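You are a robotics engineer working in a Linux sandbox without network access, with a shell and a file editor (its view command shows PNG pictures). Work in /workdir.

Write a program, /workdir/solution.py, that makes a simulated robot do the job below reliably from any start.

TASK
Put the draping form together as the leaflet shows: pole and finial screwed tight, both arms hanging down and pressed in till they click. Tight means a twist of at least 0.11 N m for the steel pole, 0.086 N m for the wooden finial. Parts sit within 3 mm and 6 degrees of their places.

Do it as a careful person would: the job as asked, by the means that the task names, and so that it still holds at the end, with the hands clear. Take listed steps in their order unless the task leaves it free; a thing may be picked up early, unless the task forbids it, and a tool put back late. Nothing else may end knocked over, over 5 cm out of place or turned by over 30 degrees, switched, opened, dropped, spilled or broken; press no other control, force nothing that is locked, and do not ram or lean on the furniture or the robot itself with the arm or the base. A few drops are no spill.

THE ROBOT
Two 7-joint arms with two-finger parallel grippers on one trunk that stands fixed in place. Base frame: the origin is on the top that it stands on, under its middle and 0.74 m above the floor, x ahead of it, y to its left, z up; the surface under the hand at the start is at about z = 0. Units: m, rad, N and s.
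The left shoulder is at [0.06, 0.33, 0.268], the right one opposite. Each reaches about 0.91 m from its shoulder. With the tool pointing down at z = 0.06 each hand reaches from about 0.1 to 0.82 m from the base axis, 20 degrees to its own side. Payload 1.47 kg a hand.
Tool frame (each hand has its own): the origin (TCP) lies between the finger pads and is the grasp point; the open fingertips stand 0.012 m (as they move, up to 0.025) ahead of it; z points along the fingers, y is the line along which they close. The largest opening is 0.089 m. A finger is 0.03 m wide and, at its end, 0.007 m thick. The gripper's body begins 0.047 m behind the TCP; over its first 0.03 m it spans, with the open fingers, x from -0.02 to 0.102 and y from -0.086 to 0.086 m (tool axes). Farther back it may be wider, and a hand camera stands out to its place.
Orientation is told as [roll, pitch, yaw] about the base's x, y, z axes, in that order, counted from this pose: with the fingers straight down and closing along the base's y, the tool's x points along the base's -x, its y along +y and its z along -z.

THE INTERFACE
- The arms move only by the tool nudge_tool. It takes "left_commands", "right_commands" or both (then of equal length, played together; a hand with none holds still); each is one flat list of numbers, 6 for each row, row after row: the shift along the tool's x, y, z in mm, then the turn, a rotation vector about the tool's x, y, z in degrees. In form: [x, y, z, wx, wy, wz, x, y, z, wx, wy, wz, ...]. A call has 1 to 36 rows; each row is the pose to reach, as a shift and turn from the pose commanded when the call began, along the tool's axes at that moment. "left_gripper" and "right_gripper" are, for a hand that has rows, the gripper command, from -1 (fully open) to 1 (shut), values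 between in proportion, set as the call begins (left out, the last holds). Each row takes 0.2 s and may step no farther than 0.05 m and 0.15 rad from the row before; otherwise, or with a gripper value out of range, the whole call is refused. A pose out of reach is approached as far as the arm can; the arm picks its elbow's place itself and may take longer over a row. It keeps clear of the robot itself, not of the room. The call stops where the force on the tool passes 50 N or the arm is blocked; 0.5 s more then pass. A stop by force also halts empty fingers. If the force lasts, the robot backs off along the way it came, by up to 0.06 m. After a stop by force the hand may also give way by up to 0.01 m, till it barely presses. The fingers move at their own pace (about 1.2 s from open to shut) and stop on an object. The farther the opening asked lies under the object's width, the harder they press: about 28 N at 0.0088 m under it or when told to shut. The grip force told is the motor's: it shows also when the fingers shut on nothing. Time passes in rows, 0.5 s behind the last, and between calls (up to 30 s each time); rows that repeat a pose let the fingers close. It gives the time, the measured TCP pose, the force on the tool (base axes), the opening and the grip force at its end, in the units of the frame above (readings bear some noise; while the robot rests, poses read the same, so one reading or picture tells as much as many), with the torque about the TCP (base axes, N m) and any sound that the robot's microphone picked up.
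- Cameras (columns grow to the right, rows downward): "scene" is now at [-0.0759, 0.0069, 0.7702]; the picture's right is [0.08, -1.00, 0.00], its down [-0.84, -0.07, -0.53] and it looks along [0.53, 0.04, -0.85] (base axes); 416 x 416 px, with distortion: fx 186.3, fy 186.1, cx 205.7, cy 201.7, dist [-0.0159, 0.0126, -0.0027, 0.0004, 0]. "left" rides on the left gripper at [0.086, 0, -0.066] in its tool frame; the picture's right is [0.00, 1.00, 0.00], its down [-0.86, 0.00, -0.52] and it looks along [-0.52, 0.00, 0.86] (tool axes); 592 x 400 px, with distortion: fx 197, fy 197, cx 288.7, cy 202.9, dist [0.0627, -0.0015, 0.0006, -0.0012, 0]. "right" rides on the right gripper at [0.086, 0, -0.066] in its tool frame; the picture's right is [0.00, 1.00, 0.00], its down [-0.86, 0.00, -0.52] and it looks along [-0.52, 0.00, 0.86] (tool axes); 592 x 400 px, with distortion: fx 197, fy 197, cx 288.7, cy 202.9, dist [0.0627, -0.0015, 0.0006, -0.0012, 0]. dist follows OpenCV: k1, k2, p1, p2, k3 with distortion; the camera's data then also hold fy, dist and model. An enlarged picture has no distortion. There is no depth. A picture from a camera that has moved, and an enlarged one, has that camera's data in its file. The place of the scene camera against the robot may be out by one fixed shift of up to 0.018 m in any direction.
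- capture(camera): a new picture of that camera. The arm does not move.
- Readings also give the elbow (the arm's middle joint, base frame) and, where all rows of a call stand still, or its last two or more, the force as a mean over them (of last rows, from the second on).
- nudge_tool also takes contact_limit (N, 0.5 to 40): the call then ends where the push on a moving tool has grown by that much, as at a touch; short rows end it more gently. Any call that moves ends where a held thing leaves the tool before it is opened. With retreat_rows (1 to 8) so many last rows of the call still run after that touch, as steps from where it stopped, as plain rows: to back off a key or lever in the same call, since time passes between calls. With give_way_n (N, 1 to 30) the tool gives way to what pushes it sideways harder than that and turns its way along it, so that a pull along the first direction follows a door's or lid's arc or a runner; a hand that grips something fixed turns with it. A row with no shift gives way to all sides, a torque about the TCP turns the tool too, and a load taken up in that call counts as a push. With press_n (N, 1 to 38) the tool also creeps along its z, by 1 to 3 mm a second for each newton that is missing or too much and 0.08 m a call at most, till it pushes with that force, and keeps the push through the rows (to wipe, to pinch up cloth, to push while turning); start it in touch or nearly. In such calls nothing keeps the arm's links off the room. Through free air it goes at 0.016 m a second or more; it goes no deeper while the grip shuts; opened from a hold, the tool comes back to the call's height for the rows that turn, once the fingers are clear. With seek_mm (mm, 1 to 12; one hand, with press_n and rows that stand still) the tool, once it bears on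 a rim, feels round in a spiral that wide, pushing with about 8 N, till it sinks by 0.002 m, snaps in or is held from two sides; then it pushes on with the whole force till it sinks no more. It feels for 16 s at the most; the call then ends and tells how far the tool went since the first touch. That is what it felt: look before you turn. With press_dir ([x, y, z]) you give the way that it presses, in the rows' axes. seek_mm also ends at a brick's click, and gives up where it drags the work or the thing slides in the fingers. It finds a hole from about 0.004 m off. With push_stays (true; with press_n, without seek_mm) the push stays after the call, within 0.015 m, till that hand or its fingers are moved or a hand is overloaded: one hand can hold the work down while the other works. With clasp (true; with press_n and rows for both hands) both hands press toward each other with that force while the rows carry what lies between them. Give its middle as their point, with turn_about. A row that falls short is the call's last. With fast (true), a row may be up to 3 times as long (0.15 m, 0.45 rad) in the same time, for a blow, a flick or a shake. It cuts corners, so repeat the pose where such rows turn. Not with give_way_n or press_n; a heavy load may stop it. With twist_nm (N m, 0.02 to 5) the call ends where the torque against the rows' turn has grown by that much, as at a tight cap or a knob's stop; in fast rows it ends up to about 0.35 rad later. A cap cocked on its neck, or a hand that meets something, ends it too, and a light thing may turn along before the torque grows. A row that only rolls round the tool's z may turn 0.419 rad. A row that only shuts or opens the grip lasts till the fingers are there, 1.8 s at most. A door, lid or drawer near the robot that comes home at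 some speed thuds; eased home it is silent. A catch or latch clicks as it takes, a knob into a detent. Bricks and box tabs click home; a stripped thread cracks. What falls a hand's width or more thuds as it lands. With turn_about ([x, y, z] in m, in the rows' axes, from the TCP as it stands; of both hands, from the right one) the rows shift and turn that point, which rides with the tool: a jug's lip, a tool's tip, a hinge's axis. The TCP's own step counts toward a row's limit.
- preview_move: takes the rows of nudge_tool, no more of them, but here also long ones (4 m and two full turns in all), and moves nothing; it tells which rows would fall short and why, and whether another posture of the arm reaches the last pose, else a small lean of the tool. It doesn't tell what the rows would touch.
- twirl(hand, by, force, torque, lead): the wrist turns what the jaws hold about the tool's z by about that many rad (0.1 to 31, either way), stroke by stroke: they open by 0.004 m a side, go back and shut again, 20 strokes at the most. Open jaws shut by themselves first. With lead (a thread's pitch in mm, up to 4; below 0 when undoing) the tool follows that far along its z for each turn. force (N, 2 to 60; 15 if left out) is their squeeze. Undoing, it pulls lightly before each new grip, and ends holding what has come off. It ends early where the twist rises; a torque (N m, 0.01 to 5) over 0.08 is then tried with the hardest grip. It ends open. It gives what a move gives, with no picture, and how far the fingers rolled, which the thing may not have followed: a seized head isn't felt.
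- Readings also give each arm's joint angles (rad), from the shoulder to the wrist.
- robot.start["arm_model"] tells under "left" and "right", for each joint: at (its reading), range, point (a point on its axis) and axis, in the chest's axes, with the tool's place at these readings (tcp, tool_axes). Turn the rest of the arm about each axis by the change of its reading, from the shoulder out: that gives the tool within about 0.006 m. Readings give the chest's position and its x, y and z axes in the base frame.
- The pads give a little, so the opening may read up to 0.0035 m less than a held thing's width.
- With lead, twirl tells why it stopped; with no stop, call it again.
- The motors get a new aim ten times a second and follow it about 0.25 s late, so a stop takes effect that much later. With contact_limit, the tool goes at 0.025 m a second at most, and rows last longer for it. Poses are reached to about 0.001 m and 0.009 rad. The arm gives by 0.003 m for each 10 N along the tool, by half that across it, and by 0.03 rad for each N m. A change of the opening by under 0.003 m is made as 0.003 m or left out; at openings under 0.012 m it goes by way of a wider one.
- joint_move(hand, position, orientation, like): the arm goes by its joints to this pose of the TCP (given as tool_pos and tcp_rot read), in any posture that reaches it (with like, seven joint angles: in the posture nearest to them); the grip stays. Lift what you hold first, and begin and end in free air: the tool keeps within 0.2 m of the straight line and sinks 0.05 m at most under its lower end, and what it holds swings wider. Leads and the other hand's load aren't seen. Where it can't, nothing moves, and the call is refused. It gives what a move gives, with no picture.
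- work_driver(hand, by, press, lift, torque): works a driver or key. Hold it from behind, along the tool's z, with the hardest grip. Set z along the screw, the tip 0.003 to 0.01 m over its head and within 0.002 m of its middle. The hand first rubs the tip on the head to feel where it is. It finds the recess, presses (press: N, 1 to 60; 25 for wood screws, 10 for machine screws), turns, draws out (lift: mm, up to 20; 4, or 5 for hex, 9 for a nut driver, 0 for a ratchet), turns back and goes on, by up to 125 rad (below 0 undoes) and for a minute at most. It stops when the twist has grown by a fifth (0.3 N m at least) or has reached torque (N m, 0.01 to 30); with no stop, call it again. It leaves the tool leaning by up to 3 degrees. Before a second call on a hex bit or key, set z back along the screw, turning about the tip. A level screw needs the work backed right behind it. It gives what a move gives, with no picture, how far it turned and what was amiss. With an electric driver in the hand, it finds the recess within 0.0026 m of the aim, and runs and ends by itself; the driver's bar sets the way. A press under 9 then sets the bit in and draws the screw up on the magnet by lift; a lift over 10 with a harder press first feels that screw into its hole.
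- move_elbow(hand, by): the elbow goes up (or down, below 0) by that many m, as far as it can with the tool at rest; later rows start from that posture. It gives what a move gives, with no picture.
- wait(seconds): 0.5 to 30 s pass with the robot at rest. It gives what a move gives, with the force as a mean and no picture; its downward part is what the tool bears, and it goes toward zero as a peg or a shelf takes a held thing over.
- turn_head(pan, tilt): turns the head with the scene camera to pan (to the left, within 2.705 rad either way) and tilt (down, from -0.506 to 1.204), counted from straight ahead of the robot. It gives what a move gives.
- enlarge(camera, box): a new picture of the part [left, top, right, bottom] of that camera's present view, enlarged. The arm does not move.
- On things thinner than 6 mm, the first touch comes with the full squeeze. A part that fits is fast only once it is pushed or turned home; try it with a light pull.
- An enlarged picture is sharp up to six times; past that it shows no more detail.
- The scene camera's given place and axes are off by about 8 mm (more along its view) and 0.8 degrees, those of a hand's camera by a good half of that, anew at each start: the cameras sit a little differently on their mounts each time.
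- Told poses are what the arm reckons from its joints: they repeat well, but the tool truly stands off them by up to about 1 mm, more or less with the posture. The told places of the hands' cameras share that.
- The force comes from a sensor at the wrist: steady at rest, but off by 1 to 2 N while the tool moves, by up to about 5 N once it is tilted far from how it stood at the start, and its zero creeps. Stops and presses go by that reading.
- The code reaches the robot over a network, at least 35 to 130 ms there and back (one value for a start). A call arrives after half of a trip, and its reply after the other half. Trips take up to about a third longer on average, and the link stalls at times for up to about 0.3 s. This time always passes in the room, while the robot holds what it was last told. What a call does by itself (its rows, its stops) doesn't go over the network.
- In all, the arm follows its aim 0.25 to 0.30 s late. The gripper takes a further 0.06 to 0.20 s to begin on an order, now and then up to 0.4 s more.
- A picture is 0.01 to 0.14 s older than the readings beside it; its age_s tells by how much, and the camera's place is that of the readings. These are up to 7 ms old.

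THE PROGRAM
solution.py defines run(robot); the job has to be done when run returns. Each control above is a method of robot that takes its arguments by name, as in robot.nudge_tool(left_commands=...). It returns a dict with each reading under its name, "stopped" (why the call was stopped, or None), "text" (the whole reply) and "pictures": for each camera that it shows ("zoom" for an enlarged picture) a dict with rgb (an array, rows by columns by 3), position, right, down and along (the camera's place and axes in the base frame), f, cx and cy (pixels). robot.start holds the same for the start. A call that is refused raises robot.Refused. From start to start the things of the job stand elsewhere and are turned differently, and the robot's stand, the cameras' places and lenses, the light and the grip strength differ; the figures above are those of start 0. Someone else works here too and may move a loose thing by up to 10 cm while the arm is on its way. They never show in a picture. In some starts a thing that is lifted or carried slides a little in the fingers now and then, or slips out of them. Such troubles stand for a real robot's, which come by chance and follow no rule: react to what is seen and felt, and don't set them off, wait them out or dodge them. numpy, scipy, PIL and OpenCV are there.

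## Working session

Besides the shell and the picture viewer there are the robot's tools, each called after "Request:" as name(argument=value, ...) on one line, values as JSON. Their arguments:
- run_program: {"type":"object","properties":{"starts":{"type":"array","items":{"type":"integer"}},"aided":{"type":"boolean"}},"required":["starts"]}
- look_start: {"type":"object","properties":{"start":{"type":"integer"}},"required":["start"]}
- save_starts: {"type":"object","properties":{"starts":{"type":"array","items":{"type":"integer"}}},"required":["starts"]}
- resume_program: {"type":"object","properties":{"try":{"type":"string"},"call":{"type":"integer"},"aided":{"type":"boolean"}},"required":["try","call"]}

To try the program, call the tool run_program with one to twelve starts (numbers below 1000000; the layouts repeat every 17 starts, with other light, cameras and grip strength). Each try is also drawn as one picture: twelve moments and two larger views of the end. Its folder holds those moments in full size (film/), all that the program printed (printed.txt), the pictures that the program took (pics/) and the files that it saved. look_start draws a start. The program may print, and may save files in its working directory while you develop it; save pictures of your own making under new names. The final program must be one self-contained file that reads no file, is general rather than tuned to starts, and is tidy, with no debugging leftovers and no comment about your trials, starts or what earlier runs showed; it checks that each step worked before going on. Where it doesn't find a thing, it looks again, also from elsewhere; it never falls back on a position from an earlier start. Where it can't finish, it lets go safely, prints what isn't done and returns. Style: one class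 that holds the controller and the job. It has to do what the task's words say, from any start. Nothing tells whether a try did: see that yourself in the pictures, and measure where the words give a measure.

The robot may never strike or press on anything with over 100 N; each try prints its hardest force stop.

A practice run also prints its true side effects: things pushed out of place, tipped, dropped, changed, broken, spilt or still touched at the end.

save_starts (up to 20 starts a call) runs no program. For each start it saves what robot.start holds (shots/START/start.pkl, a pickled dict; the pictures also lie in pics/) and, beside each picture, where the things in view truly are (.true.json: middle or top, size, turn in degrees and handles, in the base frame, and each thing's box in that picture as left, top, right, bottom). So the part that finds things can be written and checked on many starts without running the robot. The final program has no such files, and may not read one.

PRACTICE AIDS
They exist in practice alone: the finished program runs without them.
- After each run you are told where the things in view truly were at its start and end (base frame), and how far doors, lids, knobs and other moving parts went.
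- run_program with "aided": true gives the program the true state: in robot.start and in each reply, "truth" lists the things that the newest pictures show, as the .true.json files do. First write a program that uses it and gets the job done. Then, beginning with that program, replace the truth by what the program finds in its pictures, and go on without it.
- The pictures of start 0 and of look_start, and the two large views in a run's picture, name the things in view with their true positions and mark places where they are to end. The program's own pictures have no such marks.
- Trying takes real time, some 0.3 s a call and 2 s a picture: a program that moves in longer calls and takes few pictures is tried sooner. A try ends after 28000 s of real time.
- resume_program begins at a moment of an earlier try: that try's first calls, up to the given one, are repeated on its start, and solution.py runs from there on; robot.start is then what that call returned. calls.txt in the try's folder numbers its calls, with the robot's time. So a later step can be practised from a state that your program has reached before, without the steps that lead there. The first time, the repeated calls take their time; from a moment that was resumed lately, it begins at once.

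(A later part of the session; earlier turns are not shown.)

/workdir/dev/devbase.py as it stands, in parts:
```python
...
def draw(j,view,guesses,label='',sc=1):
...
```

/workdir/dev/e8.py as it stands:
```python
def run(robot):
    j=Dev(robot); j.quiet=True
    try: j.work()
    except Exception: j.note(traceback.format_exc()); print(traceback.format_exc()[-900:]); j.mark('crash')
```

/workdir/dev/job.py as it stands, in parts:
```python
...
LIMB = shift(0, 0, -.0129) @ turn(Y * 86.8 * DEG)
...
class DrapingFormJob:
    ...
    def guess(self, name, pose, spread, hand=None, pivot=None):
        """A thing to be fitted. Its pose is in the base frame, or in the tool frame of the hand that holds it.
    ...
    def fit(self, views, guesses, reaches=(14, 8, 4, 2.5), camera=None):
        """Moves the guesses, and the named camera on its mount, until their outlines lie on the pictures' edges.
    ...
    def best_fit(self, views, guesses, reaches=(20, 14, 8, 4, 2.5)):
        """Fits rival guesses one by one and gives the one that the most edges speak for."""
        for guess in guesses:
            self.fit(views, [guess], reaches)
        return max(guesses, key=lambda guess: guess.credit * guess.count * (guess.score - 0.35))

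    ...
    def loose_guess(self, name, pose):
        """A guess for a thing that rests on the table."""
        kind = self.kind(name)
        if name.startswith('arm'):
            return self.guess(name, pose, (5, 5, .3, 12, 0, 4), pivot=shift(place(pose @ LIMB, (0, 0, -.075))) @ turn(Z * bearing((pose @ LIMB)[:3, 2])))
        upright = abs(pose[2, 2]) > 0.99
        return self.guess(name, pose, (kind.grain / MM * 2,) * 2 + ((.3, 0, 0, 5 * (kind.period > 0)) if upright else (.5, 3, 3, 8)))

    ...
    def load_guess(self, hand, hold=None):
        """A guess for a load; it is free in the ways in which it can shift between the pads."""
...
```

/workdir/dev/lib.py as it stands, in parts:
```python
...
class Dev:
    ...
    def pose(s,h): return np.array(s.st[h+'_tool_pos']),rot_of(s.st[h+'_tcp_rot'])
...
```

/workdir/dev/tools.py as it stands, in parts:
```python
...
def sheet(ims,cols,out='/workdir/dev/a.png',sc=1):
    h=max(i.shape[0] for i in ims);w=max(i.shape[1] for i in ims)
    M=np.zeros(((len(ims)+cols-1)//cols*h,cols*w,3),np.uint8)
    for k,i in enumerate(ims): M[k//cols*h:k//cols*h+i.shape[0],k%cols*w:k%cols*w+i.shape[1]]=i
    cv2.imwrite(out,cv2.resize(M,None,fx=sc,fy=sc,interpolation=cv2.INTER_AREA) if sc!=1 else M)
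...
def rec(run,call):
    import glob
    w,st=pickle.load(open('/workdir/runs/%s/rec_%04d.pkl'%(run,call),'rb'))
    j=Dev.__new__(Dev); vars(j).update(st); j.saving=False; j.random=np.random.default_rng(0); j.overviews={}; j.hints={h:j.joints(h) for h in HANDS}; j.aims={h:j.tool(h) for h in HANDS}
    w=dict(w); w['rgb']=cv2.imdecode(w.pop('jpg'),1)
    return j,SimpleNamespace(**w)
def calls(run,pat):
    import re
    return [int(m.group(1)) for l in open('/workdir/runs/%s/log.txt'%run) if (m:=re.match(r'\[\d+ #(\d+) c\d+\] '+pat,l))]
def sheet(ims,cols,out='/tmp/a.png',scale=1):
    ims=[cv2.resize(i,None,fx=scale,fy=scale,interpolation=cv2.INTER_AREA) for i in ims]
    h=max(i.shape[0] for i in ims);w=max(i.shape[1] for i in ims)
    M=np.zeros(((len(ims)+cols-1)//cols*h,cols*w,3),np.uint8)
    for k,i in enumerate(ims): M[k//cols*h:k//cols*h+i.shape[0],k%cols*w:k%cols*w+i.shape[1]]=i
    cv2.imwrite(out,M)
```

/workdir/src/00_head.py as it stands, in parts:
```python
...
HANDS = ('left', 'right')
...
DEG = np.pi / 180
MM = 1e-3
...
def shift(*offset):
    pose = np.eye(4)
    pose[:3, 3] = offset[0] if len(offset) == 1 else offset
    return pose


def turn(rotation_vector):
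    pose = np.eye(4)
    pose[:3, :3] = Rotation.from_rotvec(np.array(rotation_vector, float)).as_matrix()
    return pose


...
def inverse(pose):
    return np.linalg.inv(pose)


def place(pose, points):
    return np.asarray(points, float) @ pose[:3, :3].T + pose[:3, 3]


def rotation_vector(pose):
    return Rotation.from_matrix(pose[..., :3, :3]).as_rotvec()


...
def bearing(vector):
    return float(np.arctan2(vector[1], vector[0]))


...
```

View /tmp/a.png

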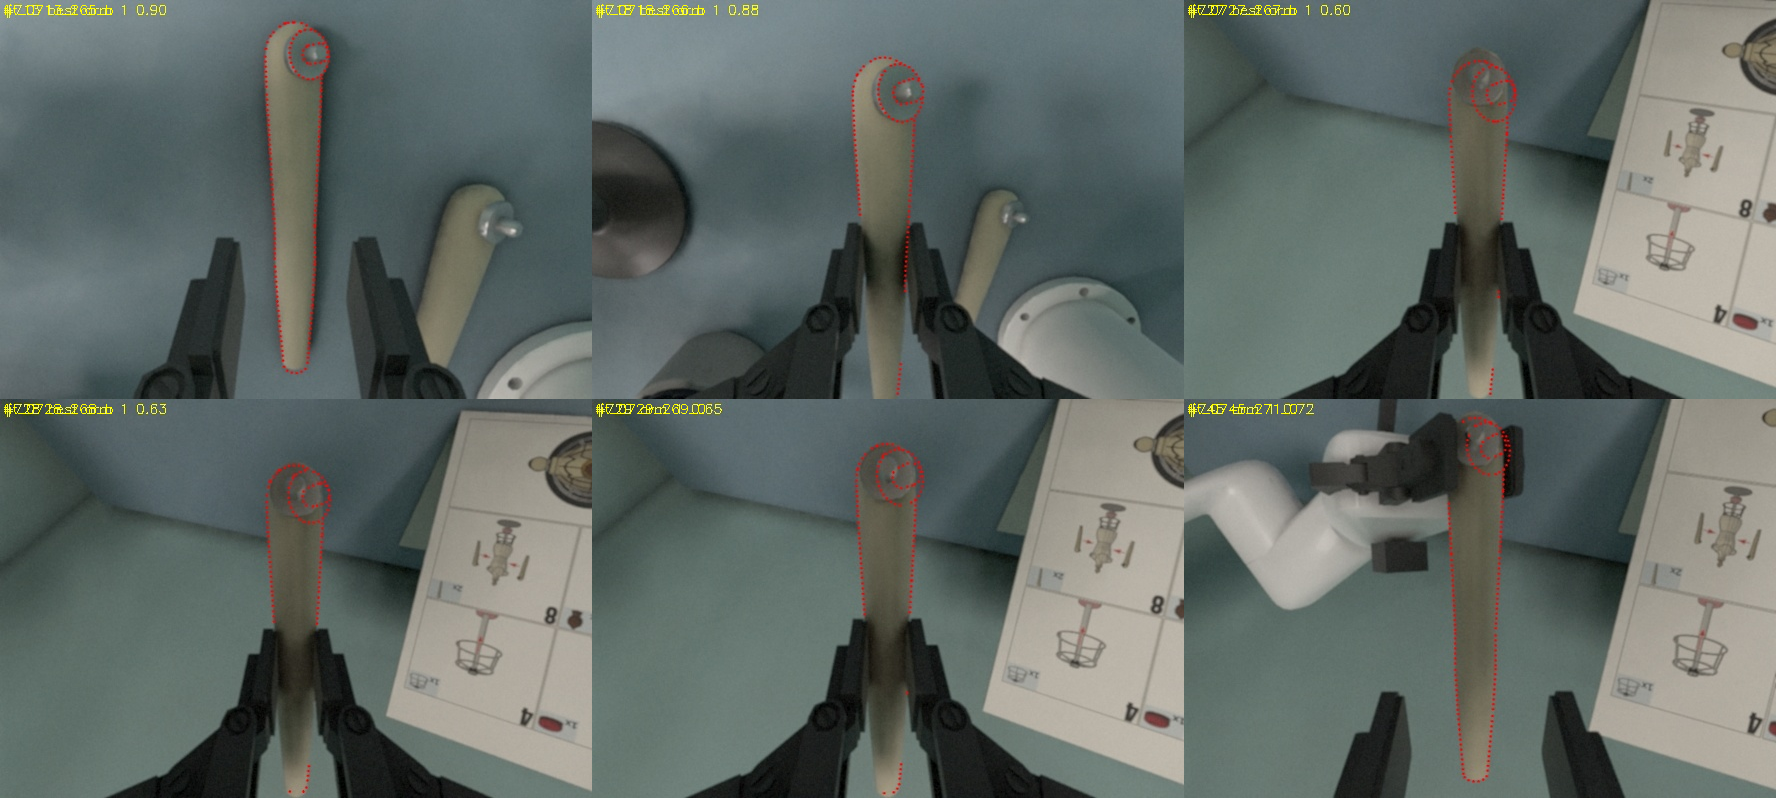

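```bash
cd /workdir; cat dev/tools.py dev/devbase.py; ls runs/034_start91 | grep "^rec_0[7-9]" | tr '\n' ' '; du -sh runs; df -h /workdir | tail -1
```

```text
import sys,pickle,json,time
sys.path.insert(0,'/workdir/dev')
exec(open('/workdir/dev/job.py').read()); exec(open('/workdir/dev/devbase.py').read())
def offline(s=9):
    st=pickle.load(open(f'/workdir/shots/{s%17}/start.pkl','rb')); st['truth']=json.load(open(f'/workdir/shots/{s%17}/pics/000_scene.true.json'))['things']
    return Dev(SimpleNamespace(start=st))
Dev.saving=False
def sheet(ims,cols,out='/workdir/dev/a.png',sc=1):
    h=max(i.shape[0] for i in ims);w=max(i.shape[1] for i in ims)
    M=np.zeros(((len(ims)+cols-1)//cols*h,cols*w,3),np.uint8)
    for k,i in enumerate(ims): M[k//cols*h:k//cols*h+i.shape[0],k%cols*w:k%cols*w+i.shape[1]]=i
    cv2.imwrite(out,cv2.resize(M,None,fx=sc,fy=sc,interpolation=cv2.INTER_AREA) if sc!=1 else M)
def section(j,view,T,r0,r1,z0,z1,k,grid=5,label='',side=None):
    """picture laid on the plane through the z axis of T that faces the camera; mm, k px per mm"""
    eye=j.eye(view); c=place(inverse(T),eye[:3,3]); x=unit(np.cross(Z,c)) if side is None else side
    rs=np.arange(r0,r1,1/k); zs=np.arange(z1,z0,-1/k)
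    pts=(rs[None,:,None]*x+zs[:,None,None]*Z)*MM
    uv=j.pixels(view.lens,place(inverse(eye)@T,pts)).astype('f')
    im=cv2.remap(bright(view.rgb),uv[...,0],uv[...,1],cv2.INTER_CUBIC); ov=im.copy()
    for r in np.arange(np.ceil(r0/grid)*grid,r1,grid):
        cv2.line(ov,(int((r-r0)*k),0),(int((r-r0)*k),9999),(0,255,255),1)
        if r%(2*grid)==0: cv2.putText(im,'%d'%r,(int((r-r0)*k)-6,len(zs)-3),0,.35,(0,0,255),1)
    for z in np.arange(np.ceil(z0/grid)*grid,z1,grid):
        cv2.line(ov,(0,int((z1-z)*k)),(9999,int((z1-z)*k)),(0,255,255),1)
        if z%(2*grid)==0: cv2.putText(im,'%d'%z,(0,int((z1-z)*k)+3),0,.35,(0,0,255),1)
    im=cv2.addWeighted(im,.8,ov,.2,0); cv2.putText(im,label+' el%.0f'%(90-angle_between(c-Z*(z0+z1)/2*MM,Z)/DEG),(25,12),0,.4,(255,255,255),1)
    return im

def rec(run,call):
    import glob
    w,st=pickle.load(open('/workdir/runs/%s/rec_%04d.pkl'%(run,call),'rb'))
    j=Dev.__new__(Dev); vars(j).update(st); j.saving=False; j.random=np.random.default_rng(0); j.overviews={}; j.hints={h:j.joints(h) for h in HANDS}; j.aims={h:j.tool(h) for h in HANDS}
    w=dict(w); w['rgb']=cv2.imdecode(w.pop('jpg'),1)
    return j,SimpleNamespace(**w)
def calls(run,pat):
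    import re
    return [int(m.group(1)) for l in open('/workdir/runs/%s/log.txt'%run) if (m:=re.match(r'\[\d+ #(\d+) c\d+\] '+pat,l))]
def sheet(ims,cols,out='/tmp/a.png',scale=1):
    ims=[cv2.resize(i,None,fx=scale,fy=scale,interpolation=cv2.INTER_AREA) for i in ims]
    h=max(i.shape[0] for i in ims);w=max(i.shape[1] for i in ims)
    M=np.zeros(((len(ims)+cols-1)//cols*h,cols*w,3),np.uint8)
    for k,i in enumerate(ims): M[k//cols*h:k//cols*h+i.shape[0],k%cols*w:k%cols*w+i.shape[1]]=i
    cv2.imwrite(out,M)
import pickle, time, base64, zlib, traceback
np.set_printoptions(precision=4, suppress=True, linewidth=160)
NAMES={'cast iron foot':'foot','ring pincushion':'ring','skirt cage':'cage','linen torso':'torso','neck plate':'plate','steel pole':'pole','wooden finial':'finial','padded arm':'arm','draping form leaflet':'leaflet','peg block':'block'}
LYING_ARM = frame((-.005, -.0764, .0237), (-.499, -.019, .866), (.867, 0, .499))
def bright(rgb): return np.ascontiguousarray((255*(rgb[:,:,::-1]/255.)**.7).astype(np.uint8))
def draw(j,view,guesses,label='',sc=1):
    im=bright(view.rgb)
    if sc!=1: im=cv2.resize(im,None,fx=sc,fy=sc,interpolation=cv2.INTER_CUBIC)
    P=[inverse(j.eye(view))@(view.tools[g.hand]@g.pose if g.hand else g.pose) for g in guesses]
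    B=[place(p,g.skin.triangles) for p,g in zip(P,guesses)]
    for k,(g,p) in enumerate(zip(guesses,P)):
        e,s,n=j.outline(view,g.skin,p,B[:k]+B[k+1:]+j.screens(view,[n for q in guesses for n in q.names]))
        E=g.skin.edges[e]; uv=j.pixels(view.lens,place(p,E[:,0]+s[:,None]*(E[:,1]-E[:,0])))
        for u in (uv+.5)*sc-.5: cv2.circle(im,tuple(np.rint(u*16).astype(int)),10,[(0,0,255),(0,255,0),(255,0,255)][k%3],-1,cv2.LINE_AA,4)
    cv2.putText(im,label,(3,14),0,.45,(0,255,255),1)
    return im
def fmt(x):
    if isinstance(x,np.ndarray): return '['+' '.join('%.4g'%v for v in np.round(x,4).ravel() if 1)+']' if np.abs(x).max()<1.0 else '['+' '.join('%.2f'%v for v in x.ravel())+']'
    if isinstance(x,(float,np.floating)): return '%.4g'%x
    return str(x)
class Dev(DrapingFormJob):
    calls=0; fits=0; saving=True; quiet=False
    def note(self,*w):
        line='[%.0f #%d c%.0f] '%(self.now['time_s'],self.calls,time.process_time())+' '.join(fmt(x) for x in w)
        if self.saving: open('log.txt','a').write(line+'\n')
        if not self.quiet: print(line)
    def call(self,control,**a):
        r=super().call(control,**a); self.calls+=1
        if self.saving: open('replies.txt','a').write('#%d %s %s\n%s\n'%(self.calls,control,{k:v for k,v in a.items() if 'commands' not in k},r['text']))
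        return r
    def fit(self,views,guesses,*a,**k):
        super().fit(views,guesses,*a,**k)
        if self.saving and not self.searching:
            self.fits+=1
            for i,v in enumerate(views):
                cv2.imwrite('fit_%04d_%03d_%d.jpg'%(self.calls,self.fits,i),draw(self,v,guesses,'#%d '%self.calls+' '.join('%s %.2f'%(g.names[0],g.score) for g in guesses)))
    searching=False
    def best_fit(self,views,guesses,*a,**k):
        s,self.searching=self.searching,True
        try: g=super().best_fit(views,guesses,*a,**k)
        finally: self.searching=s
        if self.saving and not s:
            self.fits+=1; cv2.imwrite('fit_%04d_%03d_b.jpg'%(self.calls,self.fits),draw(self,views[0],[g],'#%d best %s %.2f'%(self.calls,g.names[0],g.score)))
        return g
    def record(self,v):
        if self.saving:
            w={k:x for k,x in vars(v).items() if k not in('rgb','tints','slopes')}; w['jpg']=cv2.imencode('.jpg',v.rgb,[cv2.IMWRITE_JPEG_QUALITY,96,cv2.IMWRITE_JPEG_SAMPLING_FACTOR,cv2.IMWRITE_JPEG_SAMPLING_FACTOR_444])[1]
            pickle.dump((w,{k:x for k,x in vars(self).items() if k in('things','mounts','held','now','form','table','walls','arms','lost')}),open('rec_%04d.pkl'%self.calls,'wb'))
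        return v
    def zoom(self,*a,**k): return self.record(super().zoom(*a,**k))
    def panorama(self,*a,**k): return self.record(super().panorama(*a,**k))
    def search(self,view,name,*a,**k):
        self.searching=True
        try: G=super().search(view,name,*a,**k)
        finally: self.searching=False
        if self.saving:
            self.fits+=1; cv2.imwrite('fit_%04d_%03d_s.jpg'%(self.calls,self.fits),draw(self,view,G[:1],'#%d search %s '%(self.calls,name)+' '.join('%.2f'%g.merit for g in G[:4])))
        return G
    def confirmed(self,view,name):
        self.searching=True
        try: return super().confirmed(view,name)
        finally: self.searching=False
    def mark(self,tag):
        self.note('MARK',tag)
        if self.saving: pickle.dump({k:v for k,v in vars(self).items() if k not in('robot','overviews','until')},open('state_%s.pkl'%tag,'wb'))
        if tag==self.until: raise StopIteration
    until=None
    def part(self,first,last=None):
        self.quiet=True; self.until='step%s'%last
        try: self.work(first)
        except StopIteration: print('reached',self.until)
        except Exception: self.note(traceback.format_exc()); print(traceback.format_exc()[-900:])
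    @classmethod
    def restore(cls,robot,blob):
        j=cls.__new__(cls); j.dropped=set(); j.girths=dict(left=.005,right=.005); vars(j).update(pickle.loads(zlib.decompress(base64.b64decode(blob)))); j.robot=robot; j.overviews={}
        j.now.update({k:v for k,v in robot.start.items() if k!='pictures'}); return j
    def load_truth(self):
        k=0
        for t in self.now['truth']:
            n=NAMES[t['name']]
            if n=='arm': k+=1; n='arm %d'%k
            z=t['foot_top_z'][0] if n=='pole' else t['centre'][2] if n=='finial' else 0
            self.things[n]=shift(t['centre'][0],t['centre'][1],z)@turn(Z*t['yaw']*DEG)@(LYING_ARM if n[:3]=='arm' else np.eye(4))
        L=self.things['leaflet']
        self.walls=[box((-2,.13,0),(2,1,2),L),box((.9,-2,0),(2,2,2),L)]
    def from_truth(self,name):
        self.capture('scene')
        t=[t for t in self.now['truth'] if NAMES[t['name']]==name][0]
        self.things[name]=shift(t['centre'][0],t['centre'][1],0)@turn(Z*t['yaw']*DEG)
        if name=='finial':
            c=np.array(t['centre']); h='left' if c[1]>self.things['foot'][1,3] else 'right'; self.park(OTHER[h])
            vs=[self.look_at(h,c,.035,self.lookouts(c,[.2],[60*DEG,75*DEG],AROUND),[name])]; G=[]; s=self.saving; self.saving=False
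            for a in AROUND[::2]:
                T=self.resting(name,turn(Z*a)@turn(Y*t['tilt']*DEG),c); G.append(self.guess(name,T,(4,4,.5,3,3,15),pivot=shift(c))); self.fit(vs,G[-1:],(30,20,14,8,4,2.5))
            self.saving=s; g=max(G,key=lambda g:g.score); self.note('finial',g.score,g.pose[:3,2]); self.things[name]=g.pose
rec_0700.pkl rec_0711.pkl rec_0713.pkl rec_0718.pkl rec_0727.pkl rec_0728.pkl rec_0729.pkl rec_0736.pkl rec_0744.pkl rec_0745.pkl rec_0753.pkl rec_0761.pkl rec_0766.pkl rec_0774.pkl rec_0780.pkl rec_0784.pkl rec_0788.pkl rec_0795.pkl rec_0802.pkl rec_0817.pkl rec_0823.pkl rec_0830.pkl rec_0833.pkl rec_0841.pkl rec_0847.pkl rec_0851.pkl rec_0858.pkl rec_0863.pkl rec_0898.pkl rec_0899.pkl rec_0900.pkl rec_0904.pkl rec_0914.pkl rec_0918.pkl rec_0922.pkl rec_0930.pkl rec_0938.pkl rec_0944.pkl rec_0946.pkl rec_0951.pkl rec_0952.pkl rec_0953.pkl rec_0958.pkl rec_0961.pkl rec_0969.pkl rec_0970.pkl rec_0975.pkl rec_0983.pkl rec_0988.pkl rec_0996.pkl 4.6G	runs
/dev/vda        252G  6.1G   76G   8% /
```

```bash
cd /workdir; cat > /tmp/t6.py <<'E'
exec(open('/workdir/dev/tools.py').read())
import glob,os,re
def test(run,cs,rolls=range(-60,61,15),show=None):
    j,_=rec(run,cs[-1]); j.dropped=set(); views=[rec(run,c)[1] for c in cs]
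    hand=next(h for h in HANDS if j.held[h]); name,hold=j.held[hand]
    out=[];G=[]
    for r in rolls:
        best=None
        for sl in (0,.004,-.004):
            g=j.load_guess(hand,hold@LIMB@shift(0,0,sl)@turn(Z*r*DEG)@inverse(LIMB)); j.fit(views,[g],(20,14,8,4,2.5))
            if best is None or g.count*(g.score-.35)>best.count*(best.score-.35): best=g
        g=best; rr=rotation_vector(inverse(hold@LIMB)@g.pose@LIMB)[2]/DEG
        out.append('%4.0f:%3.0f/%.2f'%(rr,g.count*(g.score-.35),g.score)); G.append(g)
    print(run[-7:],cs,' '.join(out))
    return j,views,G
if __name__=='__main__':
  r='034_start91'
  for cs in ([718],[727],[729],[736],[729,736],[744,745],[766],[766,774],[946],[953],[958],[958,961],[988,996]):
    try: test(r,cs)
    except StopIteration: pass
E
python3 /tmp/t6.py
```

```text
start91 [718]  -59: 32/0.60  -43: 42/0.68  -35: 44/0.68  -11: 71/0.89   -1: 70/0.90   17: 50/0.74   30: 47/0.74   45: 49/0.81   60: 46/0.80
start91 [727]  -58:  9/0.43  -45: 14/0.46  -31: 22/0.53  -17: 10/0.44   -3:  9/0.43   12: 17/0.49   28: 10/0.45   46: 12/0.46   60: 13/0.49
start91 [729]  -58: 14/0.46  -46: 16/0.48  -30: 11/0.44  -19: 13/0.46   -1:  7/0.41   11:  9/0.43   26: 14/0.47   45: 10/0.44   58: 16/0.51
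start91 [736]  -61: 48/0.65  -45: 36/0.58  -30: 39/0.61  -15: 50/0.68    0: 45/0.66   15: 50/0.69   29: 46/0.65   45: 41/0.60   60: 42/0.62
start91 [729, 736]  -58: 71/0.60  -45: 89/0.66  -26: 89/0.66  -12: 78/0.64   -5: 82/0.66   15: 76/0.63   31: 76/0.63   46: 69/0.61   56: 73/0.63
start91 [744, 745]  -59:108/0.82  -43:104/0.77  -29: 93/0.72  -17:103/0.74   -4:102/0.72   15: 94/0.71   31: 87/0.69   47: 92/0.73   60: 82/0.71
start91 [766]  -62: 18/0.54  -40: 15/0.48  -32: 16/0.52  -23: 20/0.56   -2: 15/0.51    9:  9/0.44   26:  9/0.44   47: 11/0.46   64: 14/0.50
start91 [766, 774]  -66: 34/0.55  -48: 30/0.51  -28: 42/0.59  -24: 39/0.56   -0: 20/0.46   11: 17/0.44   35:  6/0.38   49: 25/0.49   65: 31/0.54
start91 [953]  -63: 39/0.66  -47: 33/0.58  -33: 27/0.52  -18: 29/0.53   -0: 24/0.50   14: 47/0.63   28: 50/0.64   44: 36/0.56   60: 20/0.47
start91 [958]  -60: 49/0.73  -49: 49/0.73  -30: 48/0.65  -14: 49/0.65    2: 51/0.64   18: 53/0.65   29: 56/0.66   46: 40/0.58   62: 39/0.59
start91 [958, 961]  -61: 79/0.70  -49: 58/0.58  -33: 67/0.61  -17: 58/0.58   -1: 62/0.59   21: 64/0.58   27: 71/0.62   45: 62/0.58   60: 63/0.59
start91 [988, 996]  -63: 38/0.63  -50: 40/0.61  -37: 43/0.61   -7: 20/0.47    1: 42/0.58   18: 32/0.53   24: 25/0.50   44: 24/0.48   66: 21/0.51
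```

```bash
cd /workdir; cat > /tmp/t7.py <<'E'
exec(open('/workdir/dev/tools.py').read())
import glob,os,re
def test(run,cs,rolls=range(-60,61,10)):
    j,_=rec(run,cs[-1]); j.dropped=set(); views=[rec(run,c)[1] for c in cs]
    hand=next(h for h in HANDS if j.held[h]); name,hold=j.held[hand]
    out=[];G=[]
    for r in rolls:
        gs=[]
        for sl in (0,.003,-.003):
            h=hold@LIMB@shift(0,0,sl)@turn(Z*r*DEG)@inverse(LIMB)
            gs.append(j.guess(name,h,(1.5,1.5,1.5,1,1,4),hand,h@LIMB))
        g=j.best_fit(views,gs); rr=rotation_vector(inverse(hold@LIMB)@g.pose@LIMB)[2]/DEG
        out.append('%3.0f:%2.0f/%.2f'%(rr,g.count*(g.score-.35),g.score)); G.append(g)
    print(run[-7:],cs,' '.join(out))
    g=max(G,key=lambda g:g.count*(g.score-.35))
    return [draw(j,v,[g],run) for v in views]
ims=[]
for r,cs in (('034_start91',[766,774]),('034_start91',[833,841]),('034_start91',[988,996]),('034_start91',[1071,1079]),('034_start91',[1218,1226]),('034_start84',[875,883])):
    ims+=test(r,cs)
sheet(ims,4,scale=.75)
E
python3 /tmp/t7.py
```

```text
start91 [766, 774] -62:29/0.52 -51:31/0.52 -42:31/0.51 -28:47/0.62 -24:53/0.64 -22:17/0.44  -0:26/0.49   8:16/0.44  19:14/0.43  27:19/0.45  42:14/0.42  50:23/0.47  65:33/0.55
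start91 [833, 841] -60:30/0.52 -51:24/0.48 -40:30/0.52 -29:49/0.57 -20:62/0.64 -10:66/0.65  -5:58/0.61  12:44/0.55  16:55/0.57  29:29/0.48  38:36/0.52  50:45/0.57  60:46/0.59
start91 [988, 996] -62:44/0.65 -52:45/0.63 -45:51/0.67 -35:42/0.60 -18:14/0.43  -5:15/0.44   1:30/0.52  16:39/0.57  20:31/0.53  24:19/0.47  42:18/0.46  49:19/0.47  65:23/0.50
start91 [1071, 1079] -61:16/0.52 -49:28/0.62 -40:17/0.51 -30:30/0.62 -19:31/0.62  -8:33/0.61  -1:33/0.60  12:30/0.57  19:32/0.59  30:35/0.61  38:34/0.60  50:25/0.57  58:32/0.65
start91 [1218, 1226] -65:22/0.46 -56:16/0.43 -44:13/0.41 -30:11/0.40 -17:14/0.41  -9:15/0.42  -0:74/0.70  12:26/0.47  12: 9/0.39  25:11/0.39  35:-7/0.32  50: 3/0.36  62:19/0.44
start84 [875, 883] -64:26/0.49 -49:18/0.45 -41:21/0.47 -24:18/0.45 -17:24/0.49  -4:46/0.59   0:68/0.72   7:29/0.51  19:23/0.48  32:21/0.47  42:16/0.44  54:16/0.45  61:30/0.53
```

View /tmp/a.png

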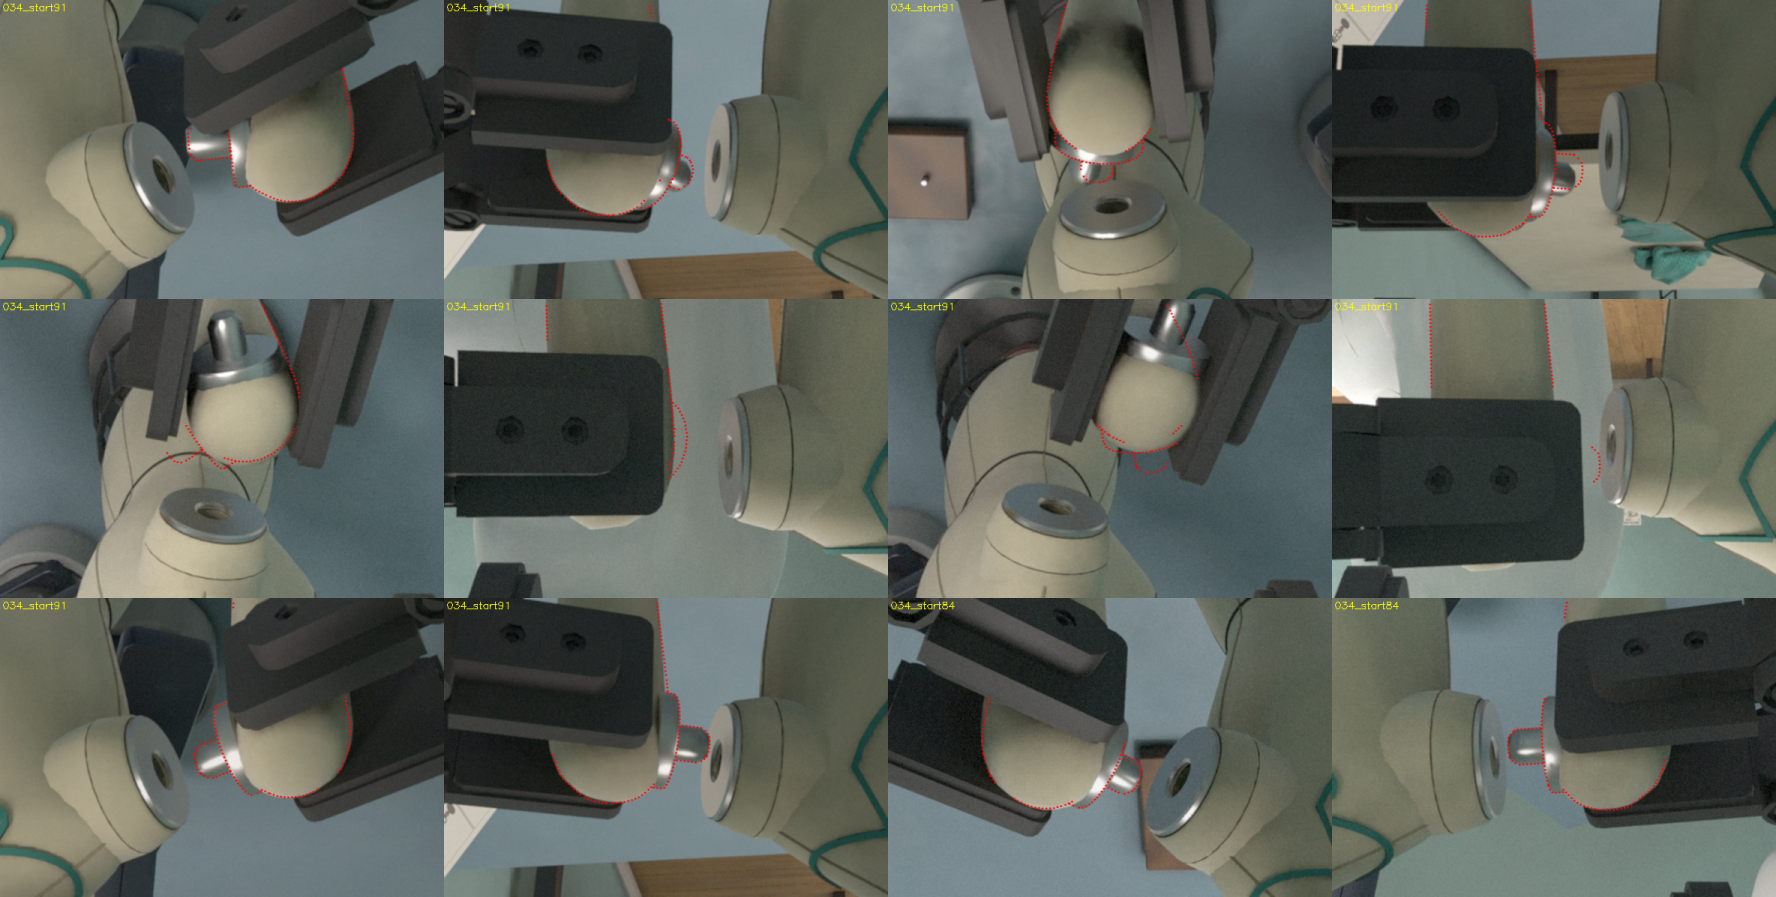

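```bash
cd /workdir; cat > /tmp/t8.py <<'E'
exec(open('/workdir/dev/tools.py').read())
import glob,os,re
def test(run,cs):
    j,_=rec(run,cs[-1]); j.dropped=set(); views=[rec(run,c)[1] for c in cs]
    hand=next(h for h in HANDS if j.held[h]); name,hold=j.held[hand]
    M=lambda g:g.count*(g.score-.35)
    t=time.time()
    g0=j.best_fit(views,[j.guess(name, hold @ shift(up * MM, 0, out * MM), (1.5, 1.5, 1.5, 1, 1, 2), hand, hold) for up in (0, 2, -2, 4, -4, 6) for out in (0, 2, -2)])
    G=[]
    for r in range(0,360,12):
        h=g0.pose@LIMB@turn(Z*r*DEG)@inverse(LIMB)
        g=j.guess(name,h,(1,1,1,.5,.5,4),hand,h@LIMB); j.fit(views,[g],(14,8,4,2.5)); g.r=rotation_vector(inverse(g0.pose@LIMB)@g.pose@LIMB)[2]/DEG; G.append(g)
    near=max([g for g in G if abs(g.r)<15],key=M); far=max([g for g in G if abs(g.r)>=15],key=M)
    print(run.replace('start',''),cs,'nominal %3.0f/%.2f near %3.0f:%3.0f/%.2f far %4.0f:%3.0f/%.2f'%(M(g0),g0.score,near.r,M(near),near.score,far.r,M(far),far.score),'inhand %.0f'%(np.arcsin(g0.pose[1,2])/DEG),'!!' if M(far)>M(g0) else '',flush=True)
for d in sorted(glob.glob('/workdir/runs/0[23]*')):
    run=os.path.basename(d)
    if not glob.glob(d+'/rec_*') or run<'026': continue
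    cs=calls(run,r'line up 0\.')
    for a,b in zip(cs,cs[1:]):
        if b-a<14:
            try: test(run,[a,b])
            except Exception as e: print(run,a,b,repr(e))
E
time python3 /tmp/t8.py
```

```text
027_54 [715, 718] nominal  91/0.82 near  -0: 95/0.84 far   96: 50/0.72 inhand -1 
027_54 [843, 846] nominal  95/0.89 near  -0: 98/0.91 far   96: 48/0.74 inhand -2 
027_56 [694, 697] nominal 106/0.93 near   0:108/0.95 far   96: 44/0.70 inhand 2 
027_56 [798, 801] nominal  38/0.51 near  13: 41/0.52 far   75:114/0.78 inhand -0 !!
027_63 [714, 717] nominal  38/0.50 near  12: 40/0.50 far   75:107/0.82 inhand 5 !!
027_63 [821, 824] nominal  31/0.49 near  -9: 30/0.47 far   65: 74/0.83 inhand -4 !!
027_68 [576, 579] nominal  85/0.76 near  -0: 81/0.74 far  108: 38/0.68 inhand -2 
027_68 [682, 685] nominal  22/0.48 near  14: 29/0.52 far   72: 47/0.72 inhand 1 !!
028_70 [737, 744] nominal  46/0.58 near   3: 55/0.63 far  -22: 32/0.53 inhand -2 
028_70 [835, 842] nominal  39/0.57 near   0: 45/0.60 far  131: 45/0.65 inhand -2 !!
028_77 [549, 557] nominal  70/0.69 near   1: 76/0.71 far -170: 42/0.54 inhand -2 
028_77 [759, 766] nominal  94/0.84 near   0: 86/0.80 far  180: 40/0.57 inhand -1 
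028_78 [585, 593] nominal  71/0.72 near   0: 68/0.70 far  -73: 40/0.60 inhand -3 
028_78 [747, 755] nominal  78/0.74 near   1: 78/0.75 far   82: 46/0.66 inhand -3 
029_74 [713, 717] nominal  63/0.68 near  -1: 65/0.70 far  108: 48/0.75 inhand -0 
029_75 [676, 684] nominal  56/0.63 near  -1: 55/0.63 far  119: 45/0.62 inhand 1 
029_75 [836, 842] nominal  80/0.78 near  -0: 82/0.79 far  156: 42/0.57 inhand 1 
029_76 [592, 600] nominal  88/0.79 near  -0: 86/0.77 far  -81: 29/0.53 inhand -4 
029_76 [754, 762] nominal  77/0.71 near   1: 72/0.69 far  168: 34/0.53 inhand 3 
029_79 [596, 603] nominal  77/0.76 near   1: 78/0.77 far  133: 41/0.59 inhand -2 
029_79 [725, 730] nominal  73/0.75 near   0: 76/0.77 far  132: 46/0.70 inhand -2 
034_81 [784, 792] nominal  66/0.71 near   1: 66/0.72 far -105: 43/0.65 inhand 2 
034_81 [915, 922] nominal  74/0.76 near  -0: 71/0.74 far  -47: 21/0.48 inhand -2 
034_82 [613, 621] nominal  60/0.69 near  -0: 55/0.67 far  145: 34/0.58 inhand -0 
034_82 [742, 750] nominal  64/0.79 near  -0: 65/0.78 far  133: 49/0.70 inhand 0 
034_83 [580, 588] nominal  66/0.71 near  -0: 62/0.71 far   84: 26/0.56 inhand 2 
034_83 [698, 706] nominal  73/0.72 near  -0: 72/0.73 far  -96: 34/0.61 inhand 3 
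034_84 [748, 756] nominal  34/0.58 near  -1: 41/0.63 far  132: 33/0.64 inhand -0 
034_84 [875, 883] nominal  70/0.73 near   0: 69/0.72 far  155: 34/0.55 inhand -3 
034_86 [995, 1003] nominal  75/0.70 near   1: 81/0.73 far  -38: 31/0.48 inhand 2 
034_86 [1118, 1126] nominal  57/0.67 near  -0: 62/0.70 far -154: 24/0.50 inhand -0 
034_91 [766, 774] nominal  26/0.49 near   0: 25/0.48 far  -25: 62/0.68 inhand 3 !!
034_91 [833, 841] nominal  43/0.55 near   0: 46/0.56 far  107: 46/0.63 inhand 4 !!
034_91 [988, 996] nominal  35/0.54 near   0: 37/0.55 far -158: 51/0.60 inhand 1 !!
034_91 [1071, 1079] nominal  33/0.61 near  13: 36/0.62 far  106: 40/0.74 inhand -1 !!
034_91 [1218, 1226] nominal  72/0.69 near  -0: 72/0.70 far  -69: 24/0.47 inhand 1 
real	2m21.498s
user	4m39.718s
sys	0m0.727s
```

```bash
cd /workdir; cat > /tmp/t9.py <<'E'
exec(open('/workdir/dev/tools.py').read())
ims=[]
for run,cs in (('034_start91',[944,946]),('034_start91',[1171,1173])):
    j,_=rec(run,cs[-1]); j.dropped=set(); views=[rec(run,c)[1] for c in cs]; name='arm 1'; pose=j.things[name]
    M=lambda g:g.count*(g.score-.35)
    roll = bearing((pose @ LIMB)[2, :2] * (-1, 1)); G=[]
    for side in range(-180,180,15):
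        g=j.loose_guess(name,pose@LIMB @ turn(Z * (side * DEG - roll)) @ inverse(LIMB)); g.spread[2]=2*MM; g.spread[4]=2*DEG; j.fit(views,[g],(30,20,14,8,4,2.5)); g.r=bearing((g.pose @ LIMB)[2, :2] * (-1, 1))/DEG; G.append(g)
    print('was',roll/DEG,' '.join('%.0f:%.0f'%(g.r,M(g)) for g in G))
    g=max(G,key=M); ims+=[draw(j,v,[g],run) for v in views]; print(place(g.pose@LIMB,[(0,0,0),(0,0,-.16)]))
sheet(ims,4,scale=.75)
E
python3 /tmp/t9.py
```

```text
was -26.45193213069698 -176:180 -160:177 -157:177 -154:183 -128:178 -85:175 -85:174 -83:175 -81:174 -53:168 -25:162 -11:167 6:167 8:164 22:150 38:137 83:165 85:172 85:171 86:166 147:174 152:178 155:180 169:179
[[ 0.3478 -0.0487  0.0237]
 [ 0.4834 -0.132   0.008 ]]
was -31.14156282015759 179:138 -163:138 -138:145 -137:151 -131:147 -122:147 -105:145 -103:140 -52:149 -31:200 -31:200 -30:204 2:134 20:111 28:125 48:125 78:125 86:125 87:131 88:133 89:132 148:140 160:143 164:140
[[0.4688 0.2609 0.0145]
 [0.388  0.3989 0.0073]]
```

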